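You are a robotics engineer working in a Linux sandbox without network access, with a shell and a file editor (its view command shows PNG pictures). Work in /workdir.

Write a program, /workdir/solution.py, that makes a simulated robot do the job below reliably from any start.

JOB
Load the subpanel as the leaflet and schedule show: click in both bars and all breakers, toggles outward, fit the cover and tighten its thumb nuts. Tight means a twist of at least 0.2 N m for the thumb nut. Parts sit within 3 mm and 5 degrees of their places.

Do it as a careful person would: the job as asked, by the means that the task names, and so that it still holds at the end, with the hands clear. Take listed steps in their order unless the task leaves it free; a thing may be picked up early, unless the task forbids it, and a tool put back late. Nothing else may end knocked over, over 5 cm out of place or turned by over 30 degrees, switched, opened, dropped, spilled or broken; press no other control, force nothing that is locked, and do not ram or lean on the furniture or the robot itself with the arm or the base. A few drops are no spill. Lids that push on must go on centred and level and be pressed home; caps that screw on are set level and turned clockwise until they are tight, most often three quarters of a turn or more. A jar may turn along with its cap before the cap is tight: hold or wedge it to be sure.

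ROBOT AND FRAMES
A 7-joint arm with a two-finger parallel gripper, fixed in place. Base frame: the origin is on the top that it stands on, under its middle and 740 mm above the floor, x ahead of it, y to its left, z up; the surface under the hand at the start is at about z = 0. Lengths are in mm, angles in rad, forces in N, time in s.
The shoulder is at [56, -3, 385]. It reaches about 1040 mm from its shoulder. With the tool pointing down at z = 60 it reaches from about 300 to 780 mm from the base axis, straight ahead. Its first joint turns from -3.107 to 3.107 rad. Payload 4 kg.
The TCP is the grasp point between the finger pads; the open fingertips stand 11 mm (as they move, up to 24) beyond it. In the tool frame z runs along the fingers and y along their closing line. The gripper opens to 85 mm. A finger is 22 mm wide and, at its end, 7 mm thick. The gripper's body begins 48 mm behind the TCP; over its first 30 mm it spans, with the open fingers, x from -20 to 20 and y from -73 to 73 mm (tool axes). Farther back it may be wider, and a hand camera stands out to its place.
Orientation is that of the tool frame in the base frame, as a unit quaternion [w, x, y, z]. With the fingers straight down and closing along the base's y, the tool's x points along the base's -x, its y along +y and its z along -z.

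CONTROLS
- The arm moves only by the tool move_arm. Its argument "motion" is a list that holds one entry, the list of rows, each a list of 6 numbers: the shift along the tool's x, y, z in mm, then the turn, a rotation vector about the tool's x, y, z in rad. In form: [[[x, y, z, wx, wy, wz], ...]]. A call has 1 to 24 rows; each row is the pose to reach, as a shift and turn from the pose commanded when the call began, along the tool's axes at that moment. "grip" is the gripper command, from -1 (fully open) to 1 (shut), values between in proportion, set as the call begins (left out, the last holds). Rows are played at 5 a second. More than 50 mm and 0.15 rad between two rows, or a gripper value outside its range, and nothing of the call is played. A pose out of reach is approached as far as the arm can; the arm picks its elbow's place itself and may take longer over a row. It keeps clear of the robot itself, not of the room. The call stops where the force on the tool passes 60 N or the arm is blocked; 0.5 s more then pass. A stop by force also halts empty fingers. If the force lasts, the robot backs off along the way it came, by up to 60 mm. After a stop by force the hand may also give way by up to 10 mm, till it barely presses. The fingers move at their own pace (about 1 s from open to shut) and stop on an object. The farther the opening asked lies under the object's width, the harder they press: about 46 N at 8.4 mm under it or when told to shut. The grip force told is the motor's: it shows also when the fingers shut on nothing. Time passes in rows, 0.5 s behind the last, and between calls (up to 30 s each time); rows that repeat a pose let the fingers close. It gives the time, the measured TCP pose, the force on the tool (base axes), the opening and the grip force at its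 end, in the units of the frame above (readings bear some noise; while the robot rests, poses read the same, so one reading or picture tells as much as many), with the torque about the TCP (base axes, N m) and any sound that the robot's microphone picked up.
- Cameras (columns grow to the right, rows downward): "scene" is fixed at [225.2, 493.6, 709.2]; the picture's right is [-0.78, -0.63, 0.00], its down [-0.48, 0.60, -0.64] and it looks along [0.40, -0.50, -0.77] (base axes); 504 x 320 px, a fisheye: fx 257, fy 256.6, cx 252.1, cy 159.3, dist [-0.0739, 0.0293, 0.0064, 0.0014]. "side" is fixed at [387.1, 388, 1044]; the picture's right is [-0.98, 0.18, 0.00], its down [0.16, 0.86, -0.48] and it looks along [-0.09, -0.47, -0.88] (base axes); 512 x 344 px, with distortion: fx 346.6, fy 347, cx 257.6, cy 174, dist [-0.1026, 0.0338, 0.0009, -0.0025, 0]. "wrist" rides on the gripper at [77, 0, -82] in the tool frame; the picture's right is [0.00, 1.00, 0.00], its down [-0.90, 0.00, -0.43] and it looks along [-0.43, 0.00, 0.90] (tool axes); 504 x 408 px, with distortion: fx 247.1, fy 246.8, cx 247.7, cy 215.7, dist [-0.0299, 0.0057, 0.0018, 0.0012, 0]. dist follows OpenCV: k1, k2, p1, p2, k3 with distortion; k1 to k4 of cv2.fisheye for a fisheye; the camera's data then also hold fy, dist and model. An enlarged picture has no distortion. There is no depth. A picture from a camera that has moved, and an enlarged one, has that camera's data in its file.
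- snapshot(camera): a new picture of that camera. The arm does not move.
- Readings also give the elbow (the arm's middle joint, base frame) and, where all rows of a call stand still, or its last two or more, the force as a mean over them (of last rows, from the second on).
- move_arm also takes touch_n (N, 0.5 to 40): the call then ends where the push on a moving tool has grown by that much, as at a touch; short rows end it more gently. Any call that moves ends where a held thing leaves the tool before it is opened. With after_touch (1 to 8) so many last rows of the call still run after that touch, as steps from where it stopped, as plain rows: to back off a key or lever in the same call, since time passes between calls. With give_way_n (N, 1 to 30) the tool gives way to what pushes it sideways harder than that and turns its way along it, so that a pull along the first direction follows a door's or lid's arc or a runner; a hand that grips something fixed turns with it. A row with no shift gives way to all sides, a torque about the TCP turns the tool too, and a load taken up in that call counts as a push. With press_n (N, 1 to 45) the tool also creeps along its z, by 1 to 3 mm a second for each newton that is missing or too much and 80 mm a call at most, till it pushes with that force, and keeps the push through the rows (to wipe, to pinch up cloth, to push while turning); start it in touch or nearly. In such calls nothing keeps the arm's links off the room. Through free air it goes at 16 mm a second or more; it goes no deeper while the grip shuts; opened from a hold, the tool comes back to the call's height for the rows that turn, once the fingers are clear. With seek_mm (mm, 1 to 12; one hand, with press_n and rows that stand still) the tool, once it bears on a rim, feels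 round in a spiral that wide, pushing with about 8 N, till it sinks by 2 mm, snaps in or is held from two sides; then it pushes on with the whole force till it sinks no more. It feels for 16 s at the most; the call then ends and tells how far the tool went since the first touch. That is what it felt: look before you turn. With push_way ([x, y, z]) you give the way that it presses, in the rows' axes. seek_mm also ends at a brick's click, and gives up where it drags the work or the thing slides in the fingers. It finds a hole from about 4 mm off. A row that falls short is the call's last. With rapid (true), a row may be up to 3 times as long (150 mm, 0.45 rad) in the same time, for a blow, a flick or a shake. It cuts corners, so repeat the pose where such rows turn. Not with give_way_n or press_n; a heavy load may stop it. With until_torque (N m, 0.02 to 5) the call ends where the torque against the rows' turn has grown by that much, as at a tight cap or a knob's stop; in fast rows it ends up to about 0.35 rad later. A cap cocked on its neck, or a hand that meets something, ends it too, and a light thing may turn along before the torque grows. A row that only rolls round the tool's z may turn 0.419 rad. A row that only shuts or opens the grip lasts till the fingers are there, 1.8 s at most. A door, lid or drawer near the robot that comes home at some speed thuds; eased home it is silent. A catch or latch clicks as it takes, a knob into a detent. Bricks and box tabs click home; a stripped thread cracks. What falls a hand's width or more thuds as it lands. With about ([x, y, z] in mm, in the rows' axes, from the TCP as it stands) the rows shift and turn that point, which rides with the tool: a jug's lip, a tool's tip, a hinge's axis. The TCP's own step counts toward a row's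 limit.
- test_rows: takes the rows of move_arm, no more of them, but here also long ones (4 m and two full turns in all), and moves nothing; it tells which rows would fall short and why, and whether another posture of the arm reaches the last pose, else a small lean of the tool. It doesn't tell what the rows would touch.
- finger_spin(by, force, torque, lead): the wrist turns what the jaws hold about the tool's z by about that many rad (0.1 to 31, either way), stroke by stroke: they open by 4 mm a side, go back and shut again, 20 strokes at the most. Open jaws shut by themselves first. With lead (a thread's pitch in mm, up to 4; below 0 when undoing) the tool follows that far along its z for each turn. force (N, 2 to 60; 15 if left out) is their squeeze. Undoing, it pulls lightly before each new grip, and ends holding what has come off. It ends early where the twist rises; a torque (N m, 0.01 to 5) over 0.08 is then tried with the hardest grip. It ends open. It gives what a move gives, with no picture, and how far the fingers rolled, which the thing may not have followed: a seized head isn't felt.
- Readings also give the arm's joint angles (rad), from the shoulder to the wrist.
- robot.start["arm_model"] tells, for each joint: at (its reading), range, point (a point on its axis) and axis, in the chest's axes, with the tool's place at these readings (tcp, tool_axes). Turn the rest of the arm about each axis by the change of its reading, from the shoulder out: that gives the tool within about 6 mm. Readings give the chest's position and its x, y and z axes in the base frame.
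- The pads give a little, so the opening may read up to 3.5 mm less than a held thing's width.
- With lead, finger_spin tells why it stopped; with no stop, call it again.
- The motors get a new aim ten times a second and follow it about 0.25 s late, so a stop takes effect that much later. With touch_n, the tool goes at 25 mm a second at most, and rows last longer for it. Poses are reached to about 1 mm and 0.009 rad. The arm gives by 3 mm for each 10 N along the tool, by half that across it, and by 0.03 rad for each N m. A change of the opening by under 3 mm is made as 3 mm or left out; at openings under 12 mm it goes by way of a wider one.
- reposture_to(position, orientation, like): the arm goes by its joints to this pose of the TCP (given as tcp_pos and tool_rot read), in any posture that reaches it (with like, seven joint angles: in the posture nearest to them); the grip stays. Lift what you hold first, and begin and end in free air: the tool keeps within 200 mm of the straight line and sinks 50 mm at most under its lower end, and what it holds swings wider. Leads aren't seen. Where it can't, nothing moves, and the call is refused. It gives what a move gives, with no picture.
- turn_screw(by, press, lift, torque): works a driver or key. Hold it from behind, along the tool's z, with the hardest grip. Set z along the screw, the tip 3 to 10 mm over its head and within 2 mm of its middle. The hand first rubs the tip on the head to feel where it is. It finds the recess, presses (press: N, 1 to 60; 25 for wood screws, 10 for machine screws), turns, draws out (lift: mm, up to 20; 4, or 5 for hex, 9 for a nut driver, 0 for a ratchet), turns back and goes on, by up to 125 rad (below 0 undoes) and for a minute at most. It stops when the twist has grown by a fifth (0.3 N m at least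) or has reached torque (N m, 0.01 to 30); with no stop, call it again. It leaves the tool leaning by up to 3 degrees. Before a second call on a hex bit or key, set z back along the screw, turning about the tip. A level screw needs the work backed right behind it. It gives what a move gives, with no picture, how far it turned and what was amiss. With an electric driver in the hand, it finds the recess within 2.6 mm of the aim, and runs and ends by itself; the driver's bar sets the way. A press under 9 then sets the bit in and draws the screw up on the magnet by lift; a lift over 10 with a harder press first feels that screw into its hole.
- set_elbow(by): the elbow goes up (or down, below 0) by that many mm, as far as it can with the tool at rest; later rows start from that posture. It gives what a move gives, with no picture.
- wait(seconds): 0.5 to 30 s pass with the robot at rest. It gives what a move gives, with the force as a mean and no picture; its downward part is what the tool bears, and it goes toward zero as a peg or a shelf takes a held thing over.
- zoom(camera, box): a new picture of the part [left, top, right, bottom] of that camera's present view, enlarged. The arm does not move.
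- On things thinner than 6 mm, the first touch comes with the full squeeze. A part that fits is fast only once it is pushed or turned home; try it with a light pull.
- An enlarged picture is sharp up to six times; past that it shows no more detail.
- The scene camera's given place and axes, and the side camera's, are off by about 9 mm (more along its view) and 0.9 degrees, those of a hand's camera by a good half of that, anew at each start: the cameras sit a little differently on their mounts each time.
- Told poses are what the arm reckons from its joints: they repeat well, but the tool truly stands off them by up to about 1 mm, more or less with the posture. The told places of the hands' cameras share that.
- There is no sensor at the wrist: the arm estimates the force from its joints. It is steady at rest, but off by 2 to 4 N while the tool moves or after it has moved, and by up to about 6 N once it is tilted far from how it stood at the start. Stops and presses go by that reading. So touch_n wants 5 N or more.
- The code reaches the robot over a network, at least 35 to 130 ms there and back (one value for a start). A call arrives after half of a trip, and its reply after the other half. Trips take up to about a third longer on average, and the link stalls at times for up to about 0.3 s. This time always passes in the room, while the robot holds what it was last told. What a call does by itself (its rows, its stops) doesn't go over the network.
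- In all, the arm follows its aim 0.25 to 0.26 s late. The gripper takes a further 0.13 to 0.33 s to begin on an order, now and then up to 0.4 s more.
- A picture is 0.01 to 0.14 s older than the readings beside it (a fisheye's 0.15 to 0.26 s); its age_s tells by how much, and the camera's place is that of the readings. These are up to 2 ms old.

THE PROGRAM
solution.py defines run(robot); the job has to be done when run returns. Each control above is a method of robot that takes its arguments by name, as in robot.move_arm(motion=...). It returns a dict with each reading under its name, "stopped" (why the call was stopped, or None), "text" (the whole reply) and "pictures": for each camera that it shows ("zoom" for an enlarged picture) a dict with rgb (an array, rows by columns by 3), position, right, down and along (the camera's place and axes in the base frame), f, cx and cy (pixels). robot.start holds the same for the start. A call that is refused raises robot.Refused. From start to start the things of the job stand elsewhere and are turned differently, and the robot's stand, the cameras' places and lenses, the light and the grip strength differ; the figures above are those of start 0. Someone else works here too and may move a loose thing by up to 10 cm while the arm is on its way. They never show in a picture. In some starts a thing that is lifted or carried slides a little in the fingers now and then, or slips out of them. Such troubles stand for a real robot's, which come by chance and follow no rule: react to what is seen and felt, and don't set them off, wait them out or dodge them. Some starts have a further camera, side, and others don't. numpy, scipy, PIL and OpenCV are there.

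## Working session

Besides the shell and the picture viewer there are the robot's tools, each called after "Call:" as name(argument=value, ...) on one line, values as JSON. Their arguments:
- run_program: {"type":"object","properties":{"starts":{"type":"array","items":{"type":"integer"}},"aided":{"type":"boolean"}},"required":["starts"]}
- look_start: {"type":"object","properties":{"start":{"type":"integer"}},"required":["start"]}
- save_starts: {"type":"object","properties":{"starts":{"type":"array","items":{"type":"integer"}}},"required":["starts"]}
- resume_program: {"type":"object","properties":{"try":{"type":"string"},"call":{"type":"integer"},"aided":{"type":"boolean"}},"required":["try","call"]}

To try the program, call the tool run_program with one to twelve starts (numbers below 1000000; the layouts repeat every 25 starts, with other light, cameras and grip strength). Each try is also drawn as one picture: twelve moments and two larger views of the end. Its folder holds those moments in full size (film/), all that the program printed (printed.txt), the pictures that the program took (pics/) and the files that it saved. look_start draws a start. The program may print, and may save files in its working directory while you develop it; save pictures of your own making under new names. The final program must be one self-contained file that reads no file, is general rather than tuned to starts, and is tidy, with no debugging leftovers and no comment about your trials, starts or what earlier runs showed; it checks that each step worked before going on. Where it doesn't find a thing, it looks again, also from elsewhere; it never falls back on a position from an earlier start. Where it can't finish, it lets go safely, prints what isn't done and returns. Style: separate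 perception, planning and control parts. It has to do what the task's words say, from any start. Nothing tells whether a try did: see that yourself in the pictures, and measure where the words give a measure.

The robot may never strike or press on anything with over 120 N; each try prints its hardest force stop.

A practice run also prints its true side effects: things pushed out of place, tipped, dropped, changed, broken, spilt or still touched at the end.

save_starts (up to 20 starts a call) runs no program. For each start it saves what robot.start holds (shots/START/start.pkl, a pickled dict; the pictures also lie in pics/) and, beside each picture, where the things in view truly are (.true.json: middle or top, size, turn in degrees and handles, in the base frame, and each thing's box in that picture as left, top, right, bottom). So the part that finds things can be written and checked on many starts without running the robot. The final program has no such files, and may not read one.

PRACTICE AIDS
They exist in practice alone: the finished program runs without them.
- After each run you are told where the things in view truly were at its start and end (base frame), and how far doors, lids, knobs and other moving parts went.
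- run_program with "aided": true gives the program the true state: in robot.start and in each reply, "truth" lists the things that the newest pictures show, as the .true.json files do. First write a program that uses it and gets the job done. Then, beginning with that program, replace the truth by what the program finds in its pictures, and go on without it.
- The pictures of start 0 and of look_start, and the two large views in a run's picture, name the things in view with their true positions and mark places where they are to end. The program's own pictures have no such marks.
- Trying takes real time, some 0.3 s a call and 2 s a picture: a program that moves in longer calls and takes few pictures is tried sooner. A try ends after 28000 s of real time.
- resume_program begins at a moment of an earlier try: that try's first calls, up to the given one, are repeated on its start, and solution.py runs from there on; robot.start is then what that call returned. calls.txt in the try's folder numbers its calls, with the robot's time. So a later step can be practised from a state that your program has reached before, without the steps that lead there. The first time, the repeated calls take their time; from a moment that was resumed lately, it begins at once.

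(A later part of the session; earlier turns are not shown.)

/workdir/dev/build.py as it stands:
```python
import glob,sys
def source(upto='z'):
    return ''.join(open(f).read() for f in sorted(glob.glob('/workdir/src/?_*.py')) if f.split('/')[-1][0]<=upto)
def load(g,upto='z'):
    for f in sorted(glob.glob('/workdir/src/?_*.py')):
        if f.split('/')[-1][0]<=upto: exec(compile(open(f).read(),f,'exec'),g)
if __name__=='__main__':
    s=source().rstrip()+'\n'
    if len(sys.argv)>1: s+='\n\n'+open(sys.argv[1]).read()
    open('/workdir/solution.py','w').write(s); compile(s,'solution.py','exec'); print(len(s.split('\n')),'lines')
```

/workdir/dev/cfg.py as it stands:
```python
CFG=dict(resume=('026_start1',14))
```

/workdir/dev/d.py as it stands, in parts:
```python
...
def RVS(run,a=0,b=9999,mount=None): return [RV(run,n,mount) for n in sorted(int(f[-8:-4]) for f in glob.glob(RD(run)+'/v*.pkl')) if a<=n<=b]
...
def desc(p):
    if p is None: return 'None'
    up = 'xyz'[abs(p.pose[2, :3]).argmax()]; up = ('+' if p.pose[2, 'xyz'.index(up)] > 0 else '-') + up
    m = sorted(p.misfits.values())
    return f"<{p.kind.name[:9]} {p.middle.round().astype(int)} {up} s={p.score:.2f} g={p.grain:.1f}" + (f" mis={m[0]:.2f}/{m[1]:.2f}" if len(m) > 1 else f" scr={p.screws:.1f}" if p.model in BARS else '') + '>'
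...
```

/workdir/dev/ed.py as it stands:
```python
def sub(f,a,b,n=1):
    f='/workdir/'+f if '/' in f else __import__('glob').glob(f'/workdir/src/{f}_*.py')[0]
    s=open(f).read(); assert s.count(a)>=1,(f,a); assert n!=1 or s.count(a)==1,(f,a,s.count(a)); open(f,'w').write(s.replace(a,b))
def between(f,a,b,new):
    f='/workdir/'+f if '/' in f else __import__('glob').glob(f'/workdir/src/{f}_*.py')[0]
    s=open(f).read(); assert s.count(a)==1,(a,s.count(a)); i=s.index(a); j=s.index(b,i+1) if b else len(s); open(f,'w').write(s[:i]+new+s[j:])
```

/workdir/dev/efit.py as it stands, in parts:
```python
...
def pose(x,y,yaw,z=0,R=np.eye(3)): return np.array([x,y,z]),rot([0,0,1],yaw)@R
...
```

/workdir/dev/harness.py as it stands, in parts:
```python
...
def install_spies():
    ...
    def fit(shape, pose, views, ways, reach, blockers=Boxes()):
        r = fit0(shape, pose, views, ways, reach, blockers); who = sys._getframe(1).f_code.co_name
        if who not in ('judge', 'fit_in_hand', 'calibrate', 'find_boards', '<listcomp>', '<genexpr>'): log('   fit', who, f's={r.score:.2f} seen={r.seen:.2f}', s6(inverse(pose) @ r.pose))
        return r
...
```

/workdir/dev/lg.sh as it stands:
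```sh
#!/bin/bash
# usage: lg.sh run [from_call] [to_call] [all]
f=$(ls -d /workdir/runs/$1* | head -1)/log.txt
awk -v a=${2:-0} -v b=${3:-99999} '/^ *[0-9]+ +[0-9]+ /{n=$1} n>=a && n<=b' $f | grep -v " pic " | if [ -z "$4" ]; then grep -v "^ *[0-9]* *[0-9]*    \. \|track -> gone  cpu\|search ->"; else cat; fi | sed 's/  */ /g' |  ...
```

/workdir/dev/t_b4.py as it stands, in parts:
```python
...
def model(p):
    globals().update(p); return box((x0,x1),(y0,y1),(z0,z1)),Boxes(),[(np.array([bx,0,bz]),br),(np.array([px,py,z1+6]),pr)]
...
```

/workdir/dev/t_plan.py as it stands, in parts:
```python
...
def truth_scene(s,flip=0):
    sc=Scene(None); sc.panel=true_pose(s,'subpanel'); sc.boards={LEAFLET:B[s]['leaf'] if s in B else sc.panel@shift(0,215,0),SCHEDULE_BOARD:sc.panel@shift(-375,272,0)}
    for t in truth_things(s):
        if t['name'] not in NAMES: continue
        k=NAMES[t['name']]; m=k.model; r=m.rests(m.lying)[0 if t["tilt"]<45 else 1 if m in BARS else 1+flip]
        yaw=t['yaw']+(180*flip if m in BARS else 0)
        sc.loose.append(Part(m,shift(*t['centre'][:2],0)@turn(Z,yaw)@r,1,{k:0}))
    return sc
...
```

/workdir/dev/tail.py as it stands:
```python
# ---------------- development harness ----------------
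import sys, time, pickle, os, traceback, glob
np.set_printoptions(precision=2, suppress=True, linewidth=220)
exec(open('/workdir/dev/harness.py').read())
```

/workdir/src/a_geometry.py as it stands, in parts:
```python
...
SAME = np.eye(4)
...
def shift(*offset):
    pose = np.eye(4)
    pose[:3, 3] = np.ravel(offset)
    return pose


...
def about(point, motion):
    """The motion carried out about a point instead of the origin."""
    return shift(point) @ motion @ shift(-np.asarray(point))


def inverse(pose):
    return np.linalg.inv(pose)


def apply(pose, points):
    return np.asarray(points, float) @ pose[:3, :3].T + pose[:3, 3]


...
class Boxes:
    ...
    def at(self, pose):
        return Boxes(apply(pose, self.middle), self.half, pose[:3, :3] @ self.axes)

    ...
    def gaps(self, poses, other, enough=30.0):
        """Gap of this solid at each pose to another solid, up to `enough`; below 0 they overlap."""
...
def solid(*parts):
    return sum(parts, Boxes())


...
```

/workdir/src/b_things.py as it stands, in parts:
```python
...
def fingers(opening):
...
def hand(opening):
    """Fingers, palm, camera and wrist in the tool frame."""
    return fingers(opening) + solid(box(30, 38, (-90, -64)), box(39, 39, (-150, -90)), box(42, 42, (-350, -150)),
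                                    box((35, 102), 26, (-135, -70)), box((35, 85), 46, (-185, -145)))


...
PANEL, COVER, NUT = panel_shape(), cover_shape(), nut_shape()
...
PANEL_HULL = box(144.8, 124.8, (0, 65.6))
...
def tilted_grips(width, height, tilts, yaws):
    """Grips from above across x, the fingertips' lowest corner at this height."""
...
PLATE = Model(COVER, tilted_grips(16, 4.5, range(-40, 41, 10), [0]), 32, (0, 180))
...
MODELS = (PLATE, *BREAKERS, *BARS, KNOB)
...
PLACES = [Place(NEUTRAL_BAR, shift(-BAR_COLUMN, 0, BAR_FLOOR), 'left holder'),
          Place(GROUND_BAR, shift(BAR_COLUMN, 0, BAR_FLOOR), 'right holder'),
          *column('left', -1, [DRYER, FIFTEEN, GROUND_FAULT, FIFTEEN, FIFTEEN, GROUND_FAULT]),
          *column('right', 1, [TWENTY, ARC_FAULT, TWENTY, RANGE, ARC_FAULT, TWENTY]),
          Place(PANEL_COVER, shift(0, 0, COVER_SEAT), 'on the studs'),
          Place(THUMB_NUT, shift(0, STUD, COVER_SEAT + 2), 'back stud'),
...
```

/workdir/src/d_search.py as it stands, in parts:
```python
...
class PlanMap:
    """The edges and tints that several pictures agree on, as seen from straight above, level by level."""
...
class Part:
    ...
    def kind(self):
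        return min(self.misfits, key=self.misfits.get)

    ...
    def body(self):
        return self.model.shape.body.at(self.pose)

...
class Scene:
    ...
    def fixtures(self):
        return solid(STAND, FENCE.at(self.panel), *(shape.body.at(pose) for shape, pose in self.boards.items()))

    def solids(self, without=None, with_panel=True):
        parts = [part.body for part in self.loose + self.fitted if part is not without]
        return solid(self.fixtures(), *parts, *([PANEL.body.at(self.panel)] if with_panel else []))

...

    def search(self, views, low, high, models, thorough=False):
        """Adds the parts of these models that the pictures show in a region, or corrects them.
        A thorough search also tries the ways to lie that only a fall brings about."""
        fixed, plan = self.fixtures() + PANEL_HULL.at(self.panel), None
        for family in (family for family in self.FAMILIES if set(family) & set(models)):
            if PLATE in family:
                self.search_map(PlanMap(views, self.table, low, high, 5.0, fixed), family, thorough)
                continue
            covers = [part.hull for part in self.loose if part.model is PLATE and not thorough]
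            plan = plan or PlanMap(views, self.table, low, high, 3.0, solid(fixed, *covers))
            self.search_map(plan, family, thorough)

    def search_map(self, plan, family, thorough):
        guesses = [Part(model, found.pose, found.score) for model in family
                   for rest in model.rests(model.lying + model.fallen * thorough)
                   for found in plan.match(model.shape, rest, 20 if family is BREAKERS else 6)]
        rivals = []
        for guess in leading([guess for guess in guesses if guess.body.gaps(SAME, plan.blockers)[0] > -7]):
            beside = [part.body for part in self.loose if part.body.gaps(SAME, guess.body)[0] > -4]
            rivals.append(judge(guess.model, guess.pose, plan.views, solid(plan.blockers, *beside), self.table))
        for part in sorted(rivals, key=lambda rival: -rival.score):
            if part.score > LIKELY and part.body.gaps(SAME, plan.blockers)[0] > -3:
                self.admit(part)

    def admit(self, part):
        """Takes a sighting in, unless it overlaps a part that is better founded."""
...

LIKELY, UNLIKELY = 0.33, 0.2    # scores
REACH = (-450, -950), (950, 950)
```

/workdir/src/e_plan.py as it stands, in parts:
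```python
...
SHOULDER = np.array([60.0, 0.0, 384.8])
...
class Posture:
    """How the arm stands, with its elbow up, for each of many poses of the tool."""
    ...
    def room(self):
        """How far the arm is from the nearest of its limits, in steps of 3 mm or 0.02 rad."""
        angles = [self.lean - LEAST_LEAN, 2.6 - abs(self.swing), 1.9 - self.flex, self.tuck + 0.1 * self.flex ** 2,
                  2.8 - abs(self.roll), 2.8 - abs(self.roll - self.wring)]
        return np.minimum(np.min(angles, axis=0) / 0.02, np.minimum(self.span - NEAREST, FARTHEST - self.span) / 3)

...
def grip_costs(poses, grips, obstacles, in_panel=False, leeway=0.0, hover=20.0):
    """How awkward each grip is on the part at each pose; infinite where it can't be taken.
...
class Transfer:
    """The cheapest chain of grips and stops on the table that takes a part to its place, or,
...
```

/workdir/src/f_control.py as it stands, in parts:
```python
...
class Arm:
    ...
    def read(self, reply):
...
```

```bash
cd /workdir && cat tmp/plan.txt; cat > dev/t_cov.py <<'EOF'
from t_plan import *
np.set_printoptions(linewidth=200)
for s in range(25):
    sc=truth_scene(s); P=sc.panel
    sc.loose=[]; sc.fitted=[Part(pl.kind.model,P@pl.pose) for pl in PLACES[:14]]
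    out=[]
    for tilt in range(0,61,10):
        best=-99;bh=None
        for g in tilted_grips(16,4.5,[tilt,-tilt],[0]):
            T=P@PLACES[14].pose@g.pose
            r=[Posture(x).room[0] for x in (T,shift(32*Z)@T,T@shift(-35*Z))]
            if min(r)>best: best=min(r); bh=r,hand(22).gaps(T,sc.solids()+COVER.body[:5].at(P@PLACES[14].pose))[0]
        out.append(f"{tilt}:{bh[0][0]:.0f}/{bh[0][1]:.0f}/{bh[0][2]:.0f}")
    print(s,apply(inverse(P),SHOULDER).round(),' '.join(out))
EOF
python dev/t_cov.py
```

```text
0 16 18:15>75,18:30>30,14:75>15 14:0>0 42:30>60,42:0>0 42:15>75,42:0>0 42:15>75,42:8>8 42:15>75,42:8>8 44:15>15,42:30>60,42:8>8 42:30>30,42:15>15 42:0>0,42:75>15 42:0>0,42:30>60,42:0>0 42:30>60,42:0>0 42:0>0,42:68>22 44:15>15,42:30>60,42:8>8 42:0>0,42:30>60,42:8>8 16:0>0 25:0>0 25:10>10
1 16 18:45>45,14:60>30,14:15>15 18:30>60,14:45>45,14:15>15 42:30>60,42:0>0 42:30>60,42:8>8 42:15>75,42:8>8 42:0>0,42:30>60,42:8>8 42:30>60,42:15>15 42:0>0,42:30>60,42:22>22 42:15>75,42:0>0 42:0>0,42:30>60,42:8>8 42:15>75,42:8>8 42:0>0,42:75>15 42:15>15,42:30>60,42:15>15 76:0>0,42:30>60,42:22>22 16:10>10 25:0>0 25:30>30
2 14 18:45>45,14:45>45,14:0>0 18:0>0,18:45>45,14:75>15 42:0>0 42:0>0 42:15>75,42:0>0 42:15>75,42:8>8 42:0>0,42:30>60,42:8>8 42:30>60,42:8>8 42:15>75,42:0>0 42:15>75,42:0>0 42:30>60,42:8>8 42:30>60,42:8>8 42:15>75,42:15>15 42:15>75,42:15>15 16:10>10 25:0>0 25:20>20
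3 15 18:45>45,14:60>30 18:60>30,14:45>45,14:15>15 42:45>45,42:0>0 42:15>75,42:8>8 42:8>8 42:0>0,42:30>60,42:8>8 42:0>0,42:30>60,42:15>15 42:30>60,42:15>15 42:15>75,42:0>0 42:0>0,42:30>60,42:8>8 42:0>0,42:15>75,42:8>8 42:8>8 42:30>60,42:15>15 44:15>15,42:15>75,42:22>22 16:10>10 25:0>0 25:30>30
4 16 18:45>45,18:30>30,14:60>30 18:45>45,14:30>30,14:60>30 42:15>15,42:15>75,42:0>0 42:0>0,42:15>75,42:0>0 42:15>75,42:0>0 42:15>75,42:0>0 42:30>60,42:0>0 FAIL 42:30>60,42:0>0 42:30>60,42:0>0 42:30>60,42:0>0 FAIL 42:0>0,42:30>60,42:8>8 42:30>60,42:8>8 16:10>10 25:0>0 25:0>0
5 16 18:30>60,14:45>45,14:0>0 18:0>0,18:45>45,14:45>45,14:15>15 42:0>0 42:15>75,42:0>0 42:0>0,42:30>60,42:8>8 42:15>75,42:8>8 42:0>0,42:30>60,42:8>8 76:0>0,42:15>75,42:8>8 42:60>30 42:15>75,42:0>0 42:30>60,42:8>8 42:75>15 42:45>45,42:15>15 44:0>0,42:30>60,42:15>15 16:10>10 25:0>0 25:20>20
6 15 18:0>0,18:45>45,14:75>15 18:45>45,14:60>30 42:30>60,42:0>0 42:0>0,42:30>60,42:0>0 42:30>60,42:8>8 42:30>60,42:8>8 42:15>15,42:30>60,42:8>8 42:30>60,42:8>8 42:60>30 42:8>8 42:0>0,42:30>60,42:8>8 42:0>0,42:75>15 42:30>60,42:15>15 76:15>15,42:30>60,42:22>22 16:10>10 25:0>0 25:20>20
7 18 18:30>60,14:45>45,14:0>0 18:45>45,14:75>15 42:15>75,42:0>0 42:0>0,42:15>75,42:0>0 42:15>15,42:0>0 42:45>45,42:8>8 42:30>60,42:8>8 42:0>0,42:30>60,42:8>8 42:30>60,42:0>0 42:0>0 42:15>75,42:8>8 76:15>15,42:68>22 42:15>75,42:8>8 42:30>60,42:15>15 16:10>10 25:0>0 25:10>10
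8 17 18:45>45,14:60>30,14:0>0 18:30>60,14:45>45,14:15>15 42:15>75,42:0>0 42:0>0 42:30>60,42:8>8 42:0>0,42:15>75,42:8>8 42:15>75,42:8>8 42:30>60,42:8>8 42:75>15 42:30>60,42:0>0 42:15>15,42:30>60,42:8>8 42:0>0,42:75>15 42:15>75,42:15>15 76:15>15,42:30>60,42:15>15 16:10>10 25:0>0 25:20>20
9 16 14:15>15 18:30>60,14:45>45,14:15>15 42:15>75,42:0>0 42:8>8 42:30>60,42:8>8 42:30>60,42:8>8 76:0>0,42:30>60,42:15>15 42:30>60,42:15>15 42:30>60,42:0>0 42:15>75,42:8>8 42:0>0,42:30>60,42:8>8 42:0>0,42:68>22 42:30>60,42:22>22 42:15>15,42:30>60,42:22>22 16:10>10 25:0>0 25:30>30
10 15 14:0>0 18:45>45,14:45>45,14:15>15 42:0>0,42:53>37,42:0>0 42:30>60,42:0>0 FAIL 76:15>75,42:0>0 42:30>60,42:8>8 FAIL 42:30>60,42:0>0 42:30>60,42:0>0 42:30>60,42:0>0 76:30>30,42:75>15 42:30>60,42:8>8 76:30>30,42:30>60,42:15>15 16:10>10 25:0>0 25:10>10
11 17 18:60>30,14:60>30 18:0>0,18:60>30,14:75>15 42:0>0 42:15>75,42:0>0 42:30>60,42:0>0 42:30>60,42:8>8 42:15>75,42:8>8 FAIL 42:15>75,42:0>0 42:15>15 42:15>75,42:0>0 42:30>60,42:8>8 42:15>75,42:8>8 42:30>60,42:8>8 16:0>0 25:0>0 25:20>20
12 16 14:0>0 18:30>60,18:30>30,14:75>15 42:15>15,42:60>30,42:0>0 42:30>60,42:0>0 42:0>0 42:15>75,42:8>8 42:30>60,42:8>8 42:15>75,42:8>8 42:0>0,42:60>30 42:30>60,42:0>0 76:15>75,42:8>8 42:0>0,42:75>15 42:15>75,42:8>8 42:15>15,42:30>60,42:15>15 16:10>10 25:0>0 25:10>10
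13 16 14:0>0 18:0>0,18:45>45,14:60>30,14:15>15 42:0>0,42:45>45,42:0>0 42:0>0,42:45>45,42:0>0 42:30>60,42:0>0 42:30>60,42:0>0 42:30>60,42:0>0 42:15>15,42:45>45 42:0>0 76:15>75,42:0>0 76:15>75,42:0>0 42:60>30 42:0>0,42:30>60,42:8>8 42:15>75,42:8>8 16:20>20 25:0>0 25:0>0
14 15 FAIL 18:45>45,14:30>30,14:60>30 44:15>15,42:45>45,42:0>0 42:0>0 42:0>0,42:30>60,42:0>0 42:15>75,42:0>0 42:0>0,42:45>45 42:15>15,42:45>45 42:0>0 42:30>60,42:0>0 42:30>60,42:0>0 42:0>0,42:75>15 42:30>60,42:8>8 42:15>15,42:15>75,42:8>8 16:10>10 25:0>0 25:10>10
15 17 18:15>75,14:45>45,14:0>0 18:45>45,14:60>30 42:30>60,42:0>0 42:0>0 42:30>60,42:0>0 42:0>0 42:0>0,42:30>60,42:8>8 42:30>60,42:8>8 42:45>45 42:15>75,42:0>0 42:30>60,42:0>0 42:8>8 42:15>15,42:30>60,42:8>8 76:15>15,42:30>60,42:15>15 16:10>10 25:0>0 25:10>10
16 15 18:30>60,14:60>30 18:0>0,18:60>30,14:60>30 42:15>15,42:45>45,42:0>0 42:0>0,42:45>45,42:0>0 42:30>60,42:0>0 42:0>0,42:45>45,42:0>0 42:15>15,42:30>60,42:0>0 76:0>0,42:45>45,42:8>8 42:0>0 42:15>75,42:0>0 42:30>60,42:0>0 76:45>45,42:75>15 76:30>30,42:30>60,42:8>8 76:15>15,42:30>60,42:8>8 16:10>10 25:0>0 25:10>10
17 16 18:15>75,14:45>45 18:15>75,14:45>45,14:15>15 42:15>75,42:0>0 42:30>60,42:0>0 42:0>0 42:30>60,42:0>0 42:30>60,42:0>0 76:0>0,42:45>45 42:0>0 42:0>0,42:30>60,42:0>0 42:15>75,42:0>0 42:60>30 42:15>75,42:8>8 42:45>45,42:8>8 16:10>10 25:0>0 25:0>0
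18 16 18:30>60,14:45>45 18:15>75,14:30>60,14:15>15 76:45>45,42:30>60,42:0>0 42:0>0 42:0>0,42:30>60,42:0>0 76:30>60,42:0>0 42:15>15,42:30>60,42:0>0 42:45>45 42:15>75,42:0>0 42:30>60,42:0>0 42:15>15,42:15>75,42:0>0 76:30>30,42:75>15 42:15>15,42:30>60,42:8>8 76:0>0,42:30>60,42:8>8 16:10>10 25:0>0 25:0>0
19 15 18:15>75,18:30>30,14:60>30 18:45>45,18:30>30,14:75>15 42:15>75,42:0>0 42:30>60,42:8>8 42:0>0,42:8>8 42:15>75,42:8>8 42:15>75,42:15>15 42:0>0,42:30>60,42:15>15 42:15>75,42:0>0 42:8>8 42:15>75,42:8>8 42:0>0,42:68>22 42:30>60,42:15>15 42:15>75,42:22>22 16:10>10 25:0>0 25:30>30
20 15 14:0>0 18:45>45,14:30>30,14:75>15 42:0>0,42:53>37,42:0>0 42:30>60,42:0>0 42:30>60,42:8>8 76:0>0,42:30>60,42:8>8 42:30>60,42:8>8 76:0>0,42:30>60,42:8>8 42:30>60,42:0>0 42:15>75,42:0>0 76:30>30,42:30>60,42:8>8 42:8>8 42:15>15,42:30>60,42:15>15 44:15>15,42:30>60,42:15>15 16:10>10 25:0>0 25:20>20
21 15 FAIL 18:45>45,14:45>45,14:15>15 42:15>75,42:0>0 42:30>60,42:0>0 42:0>0 42:30>60,42:8>8 42:15>15,42:30>60,42:8>8 76:0>0,42:30>60,42:8>8 42:15>75,42:0>0 42:0>0 42:15>75,42:0>0 42:15>15,42:75>15 76:30>60,42:8>8 42:30>60,42:15>15 16:10>10 25:0>0 25:10>10
22 15 14:0>0 18:45>45,14:60>30 42:15>75,42:0>0 42:0>0 42:15>75,42:0>0 42:15>75,42:0>0 42:15>75,42:0>0 42:15>15,42:30>60,42:8>8 42:0>0 42:30>60,42:0>0 42:30>60,42:0>0 76:15>15,42:75>15 42:15>75,42:8>8 76:15>15,42:15>75,42:15>15 16:10>10 25:0>0 25:10>10
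23 16 18:15>15,18:30>60,14:60>30 18:0>0,18:45>45,14:45>45,14:15>15 42:0>0,42:45>45,42:0>0 42:15>75,42:0>0 42:30>60,42:0>0 42:15>75,42:0>0 42:15>15,42:30>60,42:8>8 76:0>0,42:30>60,42:8>8 42:15>75,42:0>0 42:15>15,42:15>75,42:0>0 42:15>75,42:0>0 42:30>60,42:8>8 76:15>15,42:15>75,42:8>8 44:15>15,42:15>75,42:15>15 16:10>10 25:0>0 25:10>10
24 16 14:0>0 18:15>75,14:30>60,14:15>15 42:0>0,42:45>45,42:0>0 42:0>0,42:15>75,42:0>0 42:30>60,42:8>8 42:30>60,42:8>8 42:30>60,42:8>8 42:30>60,42:15>15 42:0>0,42:60>30 42:15>75,42:8>8 42:15>75,42:8>8 76:15>15,42:75>15 42:15>75,42:15>15 FAIL 16:10>10 25:0>0 25:20>20
0 [-104. -280.  385.] 0:6/12/13 10:21/22/22 20:31/27/27 30:36/32/33 40:36/33/31 50:25/23/19 60:14/12/8
1 [  64. -222.  385.] 0:-6/-5/-5 10:12/13/15 20:27/24/24 30:33/29/30 40:39/35/37 50:34/31/28 60:23/21/18
2 [ 144. -238.  385.] 0:3/10/10 10:18/21/21 20:30/25/26 30:34/31/32 40:40/37/35 50:30/27/24 60:19/17/14
3 [  46. -232.  385.] 0:-4/-3/-3 10:14/15/17 20:28/24/24 30:33/29/30 40:39/35/37 50:32/30/27 60:22/20/16
4 [ 250. -250.  385.] 0:14/19/19 10:25/25/25 20:32/29/29 30:37/34/35 40:35/32/30 50:24/22/19 60:13/12/8
5 [ 100. -250.  385.] 0:2/8/8 10:18/21/21 20:29/25/26 30:34/31/32 40:40/37/35 50:29/27/24 60:19/17/13
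6 [ 145. -224.  385.] 0:2/7/7 10:16/21/21 20:29/25/25 30:34/30/31 40:40/36/37 50:31/29/26 60:21/19/16
7 [ 139. -249.  385.] 0:4/8/8 10:19/22/22 20:30/26/26 30:35/31/32 40:39/36/34 50:28/26/23 60:18/16/12
8 [ 100. -250.  385.] 0:2/8/8 10:18/21/21 20:29/25/26 30:34/31/32 40:40/37/35 50:29/27/24 60:19/17/13
9 [  91. -216.  385.] 0:-5/-4/-3 10:12/14/16 20:26/24/24 30:33/29/30 40:39/35/37 50:34/31/29 60:24/22/18
10 [ 150. -250.  385.] 0:5/10/10 10:20/22/22 20:30/26/27 30:35/31/33 40:39/36/33 50:28/25/23 60:17/15/12
11 [   6. -299.  385.] 0:6/12/13 10:22/23/23 20:31/27/28 30:36/33/34 40:35/32/29 50:23/21/18 60:12/10/6
12 [ 152. -245.  385.] 0:5/11/11 10:19/22/22 20:30/26/26 30:35/31/32 40:39/36/34 50:28/26/23 60:18/16/13
13 [ 250. -250.  385.] 0:14/19/19 10:25/25/25 20:32/29/29 30:37/34/35 40:35/32/30 50:24/22/19 60:13/12/8
14 [ 251. -217.  385.] 0:11/16/17 10:22/23/23 20:31/27/28 30:36/32/33 40:39/36/34 50:28/26/23 60:18/16/13
15 [ 144. -260.  385.] 0:6/8/8 10:21/22/22 20:30/27/27 30:35/32/33 40:37/35/32 50:26/24/21 60:16/14/10
16 [ 200. -250.  385.] 0:9/15/15 10:22/23/23 20:31/27/28 30:36/33/34 40:37/34/32 50:26/24/21 60:15/14/10
17 [ 250. -250.  385.] 0:14/19/19 10:25/25/25 20:32/29/29 30:37/34/35 40:35/32/30 50:24/22/19 60:13/12/8
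18 [ 250. -250.  385.] 0:14/19/19 10:25/25/25 20:32/29/29 30:37/34/35 40:35/32/30 50:24/22/19 60:13/12/8
19 [  53. -236.  385.] 0:-3/-1/-1 10:14/17/19 20:28/24/25 30:33/29/31 40:39/35/37 50:32/29/26 60:21/19/16
20 [ 137. -231.  385.] 0:2/8/8 10:17/21/21 20:29/25/25 30:34/30/31 40:40/36/36 50:31/28/25 60:20/18/15
21 [ 150. -250.  385.] 0:5/10/10 10:20/22/22 20:30/26/27 30:35/31/33 40:39/36/33 50:28/25/23 60:17/15/12
22 [ 187. -239.  385.] 0:7/13/13 10:20/22/22 20:30/26/27 30:35/32/33 40:39/36/34 50:28/26/23 60:18/16/12
23 [ 188. -234.  385.] 0:7/12/13 10:20/22/22 20:30/26/27 30:35/31/33 40:39/36/34 50:29/26/23 60:18/16/13
24 [ 130. -222.  385.] 0:0/4/4 10:15/20/20 20:28/24/25 30:34/30/31 40:39/36/37 50:32/30/27 60:22/20/17
```

```bash
cd /workdir && dev/lg.sh 027 | head -8; cat > dev/t_x.py <<'EOF'
from d import *
v=RVS('027')[-1]; sc=v.scene
for p in sc.loose: print(desc(p))
p=[p for p in sc.loose if p.model is PLATE][0]
tr=Transfer(sc,p,PLACES[14]); print(grip_costs(p.pose,p.model.grips,tr.obstacles)[0]); print(tr.once_held); print(tr.costs[:2])
for g in PLATE.grips:
    T=tr.goals[0]@g.pose; print([Posture(x).room[0].round(1) for x in (T,shift(32*Z)@T,T@shift(-35*Z))],hand(22).gaps(T,tr.obstacles,12),fingers(16).gaps(T,tr.obstacles,12))
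EOF
python dev/t_x.py
```

```text
 809 0 fill ===== 14 cover on the studs
 809 0 inspect <cover [ 187 -301 9] +z s=0.68 g=1.4>
 813 1424 fit score_part s=0.85 seen=1.46 [ 0.7 0.8 0. 0. 0. -0. ]
 813 1424 fit score_part s=0.22 seen=0.70 [ 1.2 -5.2 0. 0. 0. 4.1]
 813 1424 fit score_part s=0.22 seen=0.70 [-1.3 5.2 0. 0. 0. 4.1]
 813 1424 fit score_part s=0.37 seen=0.61 [ 3.2 0.4 0. 0. 0. -0.8]
 813 1424 fit score_part s=0.37 seen=0.61 [-3.1 -0.4 0. 0. 0. -0.8]
 813 1424 fit score_part s=0.13 seen=0.82 [-6.8 2.7 0. 0. 0. -3.1]
<cover [ 187 -302    9] +z s=0.84 g=1.1>
<thumb nut [ 432 -325    7] +z s=0.67 g=1.4>
<thumb nut [ 559 -231    7] +z s=0.65 g=1.2>
<neutral b [337 677   7] -x s=0.39 g=0.4 scr=0.0>
<neutral b [ 193 -293    8] -z s=0.42 g=1.1 scr=2.0>
<neutral b [ 190 -316    8] -z s=0.41 g=1.1 scr=2.0>
<neutral b [ 202 -231    7] -x s=0.45 g=1.1 scr=0.0>
<thumb nut [ 190 -425    7] +z s=0.34 g=1.1>
<neutral b [ 164 -369    7] -x s=0.41 g=1.1 scr=0.0>
[inf inf inf inf inf inf inf inf inf inf inf inf inf inf inf inf inf inf]
[2.56  inf 1.74  inf 1.1   inf 0.7   inf  inf  inf  inf 0.7   inf 1.1   inf 1.74  inf 2.56]
[[ inf  inf  inf  inf  inf  inf  inf  inf  inf  inf  inf 0.7   inf 1.1   inf 1.74  inf 2.56]
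 [2.56  inf 1.74  inf 1.1   inf 0.7   inf  inf  inf  inf  inf  inf  inf  inf  inf  inf  inf]]
[np.float64(-56.8), np.float64(-62.0), np.float64(-61.3)] [-31.04] [5.]
[np.float64(-115.4), np.float64(-99.7), np.float64(-115.4)] [-31.04] [5.]
[np.float64(-55.0), np.float64(-55.5), np.float64(-59.2)] [-31.04] [5.]
[np.float64(-66.9), np.float64(-58.7), np.float64(-66.9)] [-31.04] [5.]
[np.float64(-42.0), np.float64(-40.4), np.float64(-43.6)] [2.] [5.]
[np.float64(-42.0), np.float64(-40.4), np.float64(-43.6)] [2.] [5.]
[np.float64(-24.9), np.float64(-23.0), np.float64(-24.6)] [2.] [5.]
[np.float64(-29.2), np.float64(-23.0), np.float64(-24.6)] [2.] [5.]
[np.float64(-6.7), np.float64(-5.1), np.float64(-4.8)] [2.] [5.]
[np.float64(-6.7), np.float64(-5.1), np.float64(-4.8)] [2.] [5.]
[np.float64(-10.9), np.float64(-10.9), np.float64(-11.0)] [2.] [5.]
[np.float64(11.7), np.float64(12.9), np.float64(15.0)] [2.] [5.]
[np.float64(-13.8), np.float64(-12.8), np.float64(-12.7)] [2.] [5.]
[np.float64(26.6), np.float64(23.6), np.float64(24.0)] [2.] [5.]
[np.float64(-14.2), np.float64(-13.6), np.float64(-13.5)] [2.] [5.]
[np.float64(33.0), np.float64(28.9), np.float64(29.9)] [2.] [5.]
[np.float64(-14.5), np.float64(-14.1), np.float64(-14.0)] [2.] [5.]
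[np.float64(38.6), np.float64(34.9), np.float64(36.6)] [2.] [5.]
```

```bash
cd /workdir && cat > /tmp/e.py <<'EOF'
exec(open('/workdir/dev/ed.py').read())
sub('dev/harness.py',"('judge', ","('judge', 'score_part', ")
between('d',"    def search(self","    def search_map(",'''    def search(self, views, low, high, models, thorough=False):
        """Adds the parts of these models that the pictures show in a region, or corrects them.
        A thorough search also tries the places and the ways to lie that only a fall brings about."""
        fixed, plan = self.fixtures() + PANEL_HULL.at(self.panel), None
        for family in self.FAMILIES:
            if not any(model in models and self.due(model) for model in family):
                continue
            if PLATE in family:
                self.search_map(PlanMap(views, self.table, low, high, 5.0, fixed), family, thorough)
            else:
                plan = plan or PlanMap(views, self.table, low, high, 3.0, fixed if thorough else fixed + self.cover())
                self.search_map(plan, family, thorough)
        for model in MODELS:
            if sum(part.model is model and part.score > SURE for part in self.loose) >= self.due(model):
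                self.loose = [part for part in self.loose if part.model is not model or part.score > SURE]

    def due(self, model):
        """How many parts of this model are still to be fitted."""
        return sum(place.kind.model is model for place in PLACES) - sum(part.model is model for part in self.fitted)

    def cover(self):
        return solid(*(part.hull for part in self.loose if part.model is PLATE))

''')
sub('d',"""            if part.score > LIKELY and part.body.gaps(SAME, plan.blockers)[0] > -3:
                self.admit(part)
""","""            on_cover = part.model is not PLATE and part.body.gaps(SAME, self.cover())[0] < -3
            if part.score > (SURE if on_cover else LIKELY) and part.body.gaps(SAME, plan.blockers)[0] > -3:
                self.admit(replace(part, pose=shift(2 * on_cover * Z) @ part.pose))
""")
sub('d',"LIKELY, UNLIKELY = 0.33, 0.2    # scores","SURE, LIKELY, UNLIKELY = 0.5, 0.33, 0.2     # scores")
EOF
python /tmp/e.py; python dev/build.py dev/tail.py
```

```text
1939 lines
```

Call:
resume_program(try="026_start1", call=809, aided=true)

```text
start 1: the program ran to its end; ended at 1783 s after 186 calls; force stops 0; side effects: none; picture: runs/028_start1/film.png
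truly, at the start (base frame, mm): subpanel middle [283.0, 60.0, 42.0], turned -91.0 degrees; panel cover middle [187.0, -303.0, 9.0], turned -116.0 degrees; neutral bar middle [472.0, -81.0, 7.0], turned 0.0 degrees; ground bar middle [672.0, -261.0, 7.0], turned 152.0 degrees; dryer breaker middle [309.0, 483.0, 25.0], turned 42.0 degrees; fifteen amp breaker middle [363.0, 352.0, 12.0], turned 92.0 degrees; ground fault breaker middle [81.0, 314.0, 12.0], turned 136.0 degrees; fifteen amp breaker middle [492.0, 176.0, 12.0], turned -88.0 degrees; fifteen amp breaker middle [186.0, 522.0, 12.0], turned 74.0 degrees; ground fault breaker middle [480.0, 373.0, 12.0], turned 79.0 degrees; twenty amp breaker middle [468.0, 268.0, 12.0], turned 9.0 degrees; arc fault breaker middle [224.0, 362.0, 12.0], turned -45.0 degrees; twenty amp breaker middle [432.0, 500.0, 12.0], turned 106.0 degrees; range breaker middle [324.0, 592.0, 25.0], turned -22.0 degrees; arc fault breaker middle [228.0, 258.0, 12.0], turned 9.0 degrees; twenty amp breaker middle [488.0, 61.0, 12.0], turned 138.0 degrees
truly, at the end (base frame, mm): subpanel middle [283.0, 60.0, 42.0], turned -91.0 degrees; panel cover middle [283.0, 60.0, 75.0], turned -90.0 degrees; neutral bar middle [285.0, 173.0, 47.0], turned 89.0 degrees; ground bar middle [281.0, -53.0, 47.0], turned -91.0 degrees; dryer breaker middle [347.0, 101.0, 48.0], turned -90.0 degrees; fifteen amp breaker middle [233.0, 103.0, 48.0], turned -91.0 degrees; ground fault breaker middle [284.0, 102.0, 48.0], turned -91.0 degrees; fifteen amp breaker middle [258.0, 102.0, 48.0], turned -91.0 degrees; fifteen amp breaker middle [309.0, 101.0, 48.0], turned -91.0 degrees; ground fault breaker middle [207.0, 103.0, 48.0], turned -91.0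 degrees; twenty amp breaker middle [206.0, 20.0, 48.0], turned -91.0 degrees; arc fault breaker middle [333.0, 18.0, 48.0], turned -91.0 degrees; twenty amp breaker middle [359.0, 18.0, 48.0], turned -91.0 degrees; range breaker middle [270.0, 19.0, 48.0], turned -90.0 degrees; arc fault breaker middle [232.0, 20.0, 48.0], turned -91.0 degrees; twenty amp breaker middle [308.0, 18.0, 48.0], turned -91.0 degrees
step 16 t=1783 real=601
```

```bash
cd /workdir && dev/lg.sh 028 | cut -c1-140; W=150 dev/lg.sh 028 818 885 all | sed 's/ q \[[^]]*\] el [0-9]*//'
```

```text
 809 0 fill ===== 14 cover on the studs
 809 0 inspect <cover [ 187 -301 9] +z s=0.68 g=1.4>
 813 1424 inspect -> <cover [ 187 -302 9] +z s=0.85 g=1.1> cpu=0.2
 813 1424 pick_up <cover [ 187 -302 9] +z s=0.85 g=1.1>
 816 1430 fit take s=0.83 seen=0.38 [ 1.1 -0. -0. -0. 0.1 -0.1]
 821 1437 pick_up -> w=16 tilt=10 cpu=0.1
 823 1441 in_hand s=0.84 seen=0.27 w=1052 [ 1.2 -0.1 0.1 -0.1 0. 0.2] 
 823 1441 carry -> place=True tilt=10 cpu=1.0
 823 1441 install 
 823 1441 fit install s=0.59 seen=0.17 [ 1.6 0.7 0.4 -0. -0. -0.1]
 829 1450 let_go snaps=0 pops=0
 831 1452 fill ===== 15 thumb nut back stud
 831 1452 inspect <thumb nut [ 432 -325 7] +z s=0.67 g=1.4>
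 834 1456 inspect -> <thumb nut [ 430 -324 7] +z s=0.59 g=0.2> cpu=0.2
 834 1456 pick_up <thumb nut [ 430 -324 7] +z s=0.59 g=0.2>
 837 1460 fit take s=0.54 seen=0.87 [ 1.3 1.5 0.8 0. -0. 0. ]
 842 1466 pick_up -> w=25 tilt=0 cpu=0.1
 844 1470 in_hand s=0.54 seen=0.66 w=70 [-0.3 1.4 -0.4 0. 0. 0. ] 
 844 1470 carry -> place=True tilt=0 cpu=0.4
 844 1470 install 
 844 1470 fit install s=0.60 seen=0.06 [-0.1 -1. -0.6 -0. 0. 0. ]
 865 1490 let_go snaps=0 pops=0
 955 1725 let_go snaps=0 pops=0
 961 1732 fill ===== 16 thumb nut front stud
 961 1732 inspect <thumb nut [ 560 -228 7] +z s=0.59 g=1.2>
 965 1737 inspect -> <thumb nut [ 560 -229 7] +z s=0.60 g=0.2> cpu=0.2
 965 1737 pick_up <thumb nut [ 560 -229 7] +z s=0.60 g=0.2>
 968 1742 fit take s=0.53 seen=0.90 [-1.3 0.6 1.3 0.1 0. -0. ]
 973 1748 pick_up -> w=25 tilt=30 cpu=0.1
 976 1754 in_hand s=0.66 seen=0.74 w=99 [-0.2 -1.1 0.5 0.1 0. -0. ] 
 976 1754 carry -> place=True tilt=30 cpu=0.3
 976 1754 install 
 976 1754 fit install s=0.57 seen=0.05 [-1. 1.3 -0.1 -0. 0. 0.1]
 981 1760 let_go snaps=0 pops=0
 991 1777 let_go snaps=0 pops=0
 995 1783 PRINT step 16 t=1783 real=601
 818 1433 . 7 touch_n=12 p [ 189.5 -305.1 29.9] F [0. 0.2 0.3] Tz 0.32 op 28.1
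 819 1434 . 1 p [ 189.4 -305.2 30.3] F [-0.1 0.1 0.5] Tz 0.32 op 28.1
 820 1436 . 1 grip=1.0 p [ 189.7 -304.9 30.3] F [0.3 0.5 0.3] Tz 0.28 op 16.1
 821 1437 . 3 p [ 189.8 -304.3 50.2] F [ 0.3 -1.1 -6.1] Tz -0.13 op 16.1
 821 1437 pick_up -> w=16 tilt=10 cpu=0.1
 822 1441 . 18 p [284.7 60.1 128. ] F [ 1.2 -0.7 -6. ] Tz 0.06 op 16.1
 823 1441 in_hand s=0.84 seen=0.27 w=1052 [ 1.2 -0.1 0.1 -0.1 0. 0.2] 
 823 1441 carry -> place=True tilt=10 cpu=1.0
 823 1441 install 
 823 1441 fit install s=0.59 seen=0.17 [ 1.6 0.7 0.4 -0. -0. -0.1]
 824 1443 . 1 p [285.7 60.1 118.4] F [ 0.3 -0.2 -3.7] Tz 0.11 op 16.1
 825 1444 . 1 p [286.6 59.5 118.5] F [ 1. -0.2 -4.1] Tz 0.11 op 16.1
 826 1444 . 1 p [286.9 60.5 119.3] F [ 1. -0.5 -4.5] Tz 0.15 op 16.1
 827 1445 . 1 p [286.2 60.1 118.3] F [ 0.5 -0.2 -4.9] Tz 0.12 op 16.1
 828 1448 . 8 touch_n=8.0 p [286.2 59.5 96.4] F [-0.3 -0.4 -1.9] Tz 0.11 op 16.1 stopped in row 8: touch
 829 1450 . 5 press_n=12 push_way= p [286.2 59.5 96.4] F [-0.7 0.1 3.6] Tz 0.06 op 16.1
 829 1450 let_go snaps=0 pops=0
 830 1451 . 1 grip=0.48 p [286.2 59.4 96.3] F [0.2 0.2 0.5] Tz 0.14 op 21.6
 831 1452 . 3 p [292.4 59.9 127.3] F [ 0. 0. -1.9] Tz -0.15 op 21.6
 831 1452 fill ===== 15 thumb nut back stud
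 831 1452 inspect <thumb nut [ 432 -325 7] +z s=0.67 g=1.4>
 832 1456 . 12 p [ 414.8 -279.8 164.3] F [ 0.3 0.1 -1.2] Tz 0.01 op 21.6
 834 1456 track -> gone cpu=0.0
 834 1456 search -> 2 cpu=0.1
 834 1456 inspect -> <thumb nut [ 430 -324 7] +z s=0.59 g=0.2> cpu=0.2
 834 1456 pick_up <thumb nut [ 430 -324 7] +z s=0.59 g=0.2>
 835 1458 . 1 grip=0.13 p [ 414.9 -279.8 164.3] F [ 0.4 0. -1.1] Tz 0.0 op 37.6
 836 1460 . 7 p [ 429.5 -324.3 60.3] F [-0.1 0.5 -1.4] Tz -0.02 op 37.6
 837 1460 fit take s=0.54 seen=0.87 [ 1.3 1.5 0.8 0. -0. 0. ]
 838 1461 . 1 p [ 429.6 -321.3 61.2] F [-0.4 -0.3 -1.2] Tz 0.05 op 37.6
 839 1463 . 7 touch_n=12 p [ 429.6 -321.7 26.5] F [ 0.4 -1.3 0.5] Tz 0.1 op 37.6
 840 1464 . 1 p [ 429.5 -321.7 26.7] F [ 0. -0.9 0. ] Tz 0.24 op 37.6
 841 1465 . 1 grip=1.0 p [ 429.6 -321.8 26.8] F [ 0.3 -1. 0.3] Tz 0.23 op 24.8
 842 1466 . 3 p [ 429.3 -321.3 47.1] F [ 0.9 0.2 -3. ] Tz -0.05 op 24.8
 842 1466 pick_up -> w=25 tilt=0 cpu=0.1
 843 1470 . 12 p [389.6 58.2 135.5] F [ 0.8 -0.6 -0.6] Tz 0.06 op 24.8
 844 1470 in_hand s=0.54 seen=0.66 w=70 [-0.3 1.4 -0.4 0. 0. 0. ] 
 844 1470 carry -> place=True tilt=0 cpu=0.4
 844 1470 install 
 844 1470 fit install s=0.60 seen=0.06 [-0.1 -1. -0.6 -0. 0. 0. ]
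 845 1471 . 2 p [389.9 58.5 112.2] F [ 0.3 -1.1 -0.9] Tz 0.29 op 24.8
 846 1472 . 1 p [389.8 58.3 113.1] F [ 0.1 -0.6 -1.7] Tz 0.2 op 24.8
 847 1473 . 8 touch_n=8.0 p [390.5 58.2 110.8] F [-0.2 -0.3 -0.1] Tz 0.11 op 24.8 stopped in row 3: touch
 848 1474 . 1 p [390.2 58.2 112.5] F [-0.1 -0.3 -2. ] Tz 0.06 op 24.8
 849 1475 . 1 p [391.1 59.1 113.1] F [-0.8 -0.3 -1.8] Tz -0.1 op 24.8
 850 1476 . 1 p [389.5 58.6 112.8] F [-0.5 -0.7 -1.6] Tz -0.04 op 24.8
 851 1476 . 1 p [390.7 58.1 113. ] F [ 0. -0.4 -1.4] Tz 0.1 op 24.8
 852 1477 . 1 p [391.3 59.2 112.4] F [ 0. -0.4 -1.4] Tz 0.09 op 24.8
 853 1478 . 7 touch_n=8.0 p [391.3 59.3 110.7] F [ 0.4 -0.3 -0.4] Tz 0.15 op 24.8 stopped in row 3: touch
 854 1479 . 1 p [391.2 59.2 112.7] F [ 0.4 0.1 -2.4] Tz 0.02 op 24.8
 855 1480 . 1 p [389.4 57.9 112.5] F [ 1.1 0.9 -2.5] Tz 0.03 op 24.8
 856 1481 . 1 p [389.1 59.5 113.1] F [ 1.2 -0.1 -2.3] Tz 0.04 op 24.8
 857 1482 . 1 p [388.7 58.4 113. ] F [ 1.3 0. -2.3] Tz 0.06 op 24.8
 858 1482 . 1 p [389.9 58.4 112.8] F [ 0.5 0. -1.6] Tz 0.15 op 24.8
 859 1484 . 7 touch_n=8.0 p [389.6 58.1 110.6] F [0.8 0. 0.1] Tz 0.21 op 24.8 stopped in row 3: touch
 860 1484 . 1 p [389.5 58.1 112.6] F [ 0.7 0.3 -0.6] Tz 0.05 op 24.8
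 861 1485 . 1 p [389.2 59.5 112.5] F [ 1. -0.1 -0.5] Tz 0.14 op 24.8
 862 1486 . 1 p [390.4 59.3 113.5] F [ 0.9 0.1 -0.7] Tz 0.03 op 24.8
 863 1487 . 1 p [389.9 59.4 112.1] F [ 0.4 0.3 -0.2] Tz 0.11 op 24.8
 864 1488 . 1 p [390.3 59.1 113.4] F [ 0.4 0.3 -0.7] Tz 0.01 op 24.8
 865 1490 . 8 touch_n=8.0 p [389.4 60.2 100.8] F [ 1.4 -0.2 1.1] Tz 0.19 op 24.8 stopped in row 7: touch
 865 1490 let_go snaps=0 pops=0
 866 1491 . 1 grip=0.13 p [390.2 59.8 100.6] F [ 1.1 -0.7 0.3] Tz 0.09 op 37.2
 867 1492 . 3 p [389.7 59.5 135.7] F [1.2 0.4 0.1] Tz -0.04 op 37.2
 868 1497 . 20 p [389. 59.8 136.1] F [ 1.2 -0.5 -0.9] Tz -0.01 op 37.2
 869 1498 . set_elbow by=300 p [389.1 59.5 136.1] F [ 1.2 -1.1 -1. ] Tz 0.03 op 37.2 OOR row 1
 870 1502 . 19 p [388.4 59.4 136.6] F [ 0.3 -0.9 0.6] Tz 0.07 op 37.2
 871 1505 . set_elbow by=300 p [388.3 59.7 136.6] F [ 0.3 -1.1 -0.4] Tz 0.03 op 37.2 OOR row 1
 872 1506 . 3 p [387.7 59.8 101.4] F [-0.2 -1.8 0.1] Tz 0.17 op 37.2
 873 1507 . 1 p [389.3 60.6 101.7] F [-1. -1.5 -0.7] Tz 0.14 op 37.2
 874 1508 . 1 p [387.7 60. 102.7] F [ 0.6 -1.2 -1.4] Tz 0.09 op 37.2
 875 1508 . 1 p [388. 59.9 101.1] F [ 0.7 -0.9 -0.4] Tz 0.18 op 37.2
 876 1510 . 1 grip=1.0 p [387.8 59. 101. ] F [ 0.2 -3.2 0.2] Tz 0.18 op 25.9
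 877 1515 . 21 until_torque=0.3 p [392.4 59.5 100.8] F [ 5.3 -1.3 -1.6] Tz 0.08 op 25.2
 878 1519 . 18 until_torque=0.3 p [388.7 56.9 100.4] F [ 8.1 -6.7 0.6] Tz -0.03 op 24.8
 879 1521 . 1 grip=0.13 p [388.7 56.9 100.3] F [1.6 0.8 0.8] Tz 0.0 op 37.2
 880 1525 . 21 p [384.9 62.6 101.5] F [ 0.7 -5.3 -1.4] Tz 0.0 op 37.6
 881 1530 . 18 p [387.6 62.3 101.3] F [1.5 1. 0. ] Tz -0.05 op 37.2
 882 1530 . 1 p [387.3 62.2 101.2] F [1.7 0.9 0.2] Tz -0.05 op 37.2
 883 1531 . 1 p [388.3 59.5 101.2] F [0.9 1.3 0.3] Tz 0.03 op 37.2
 884 1532 . 1 p [387.7 60.2 100.8] F [ 1.6 0.4 -0.5] Tz 0.02 op 37.2
 885 1533 . 1 p [389.1 60.3 101. ] F [0.8 0.3 0.3] Tz -0.06 op 37.2
```

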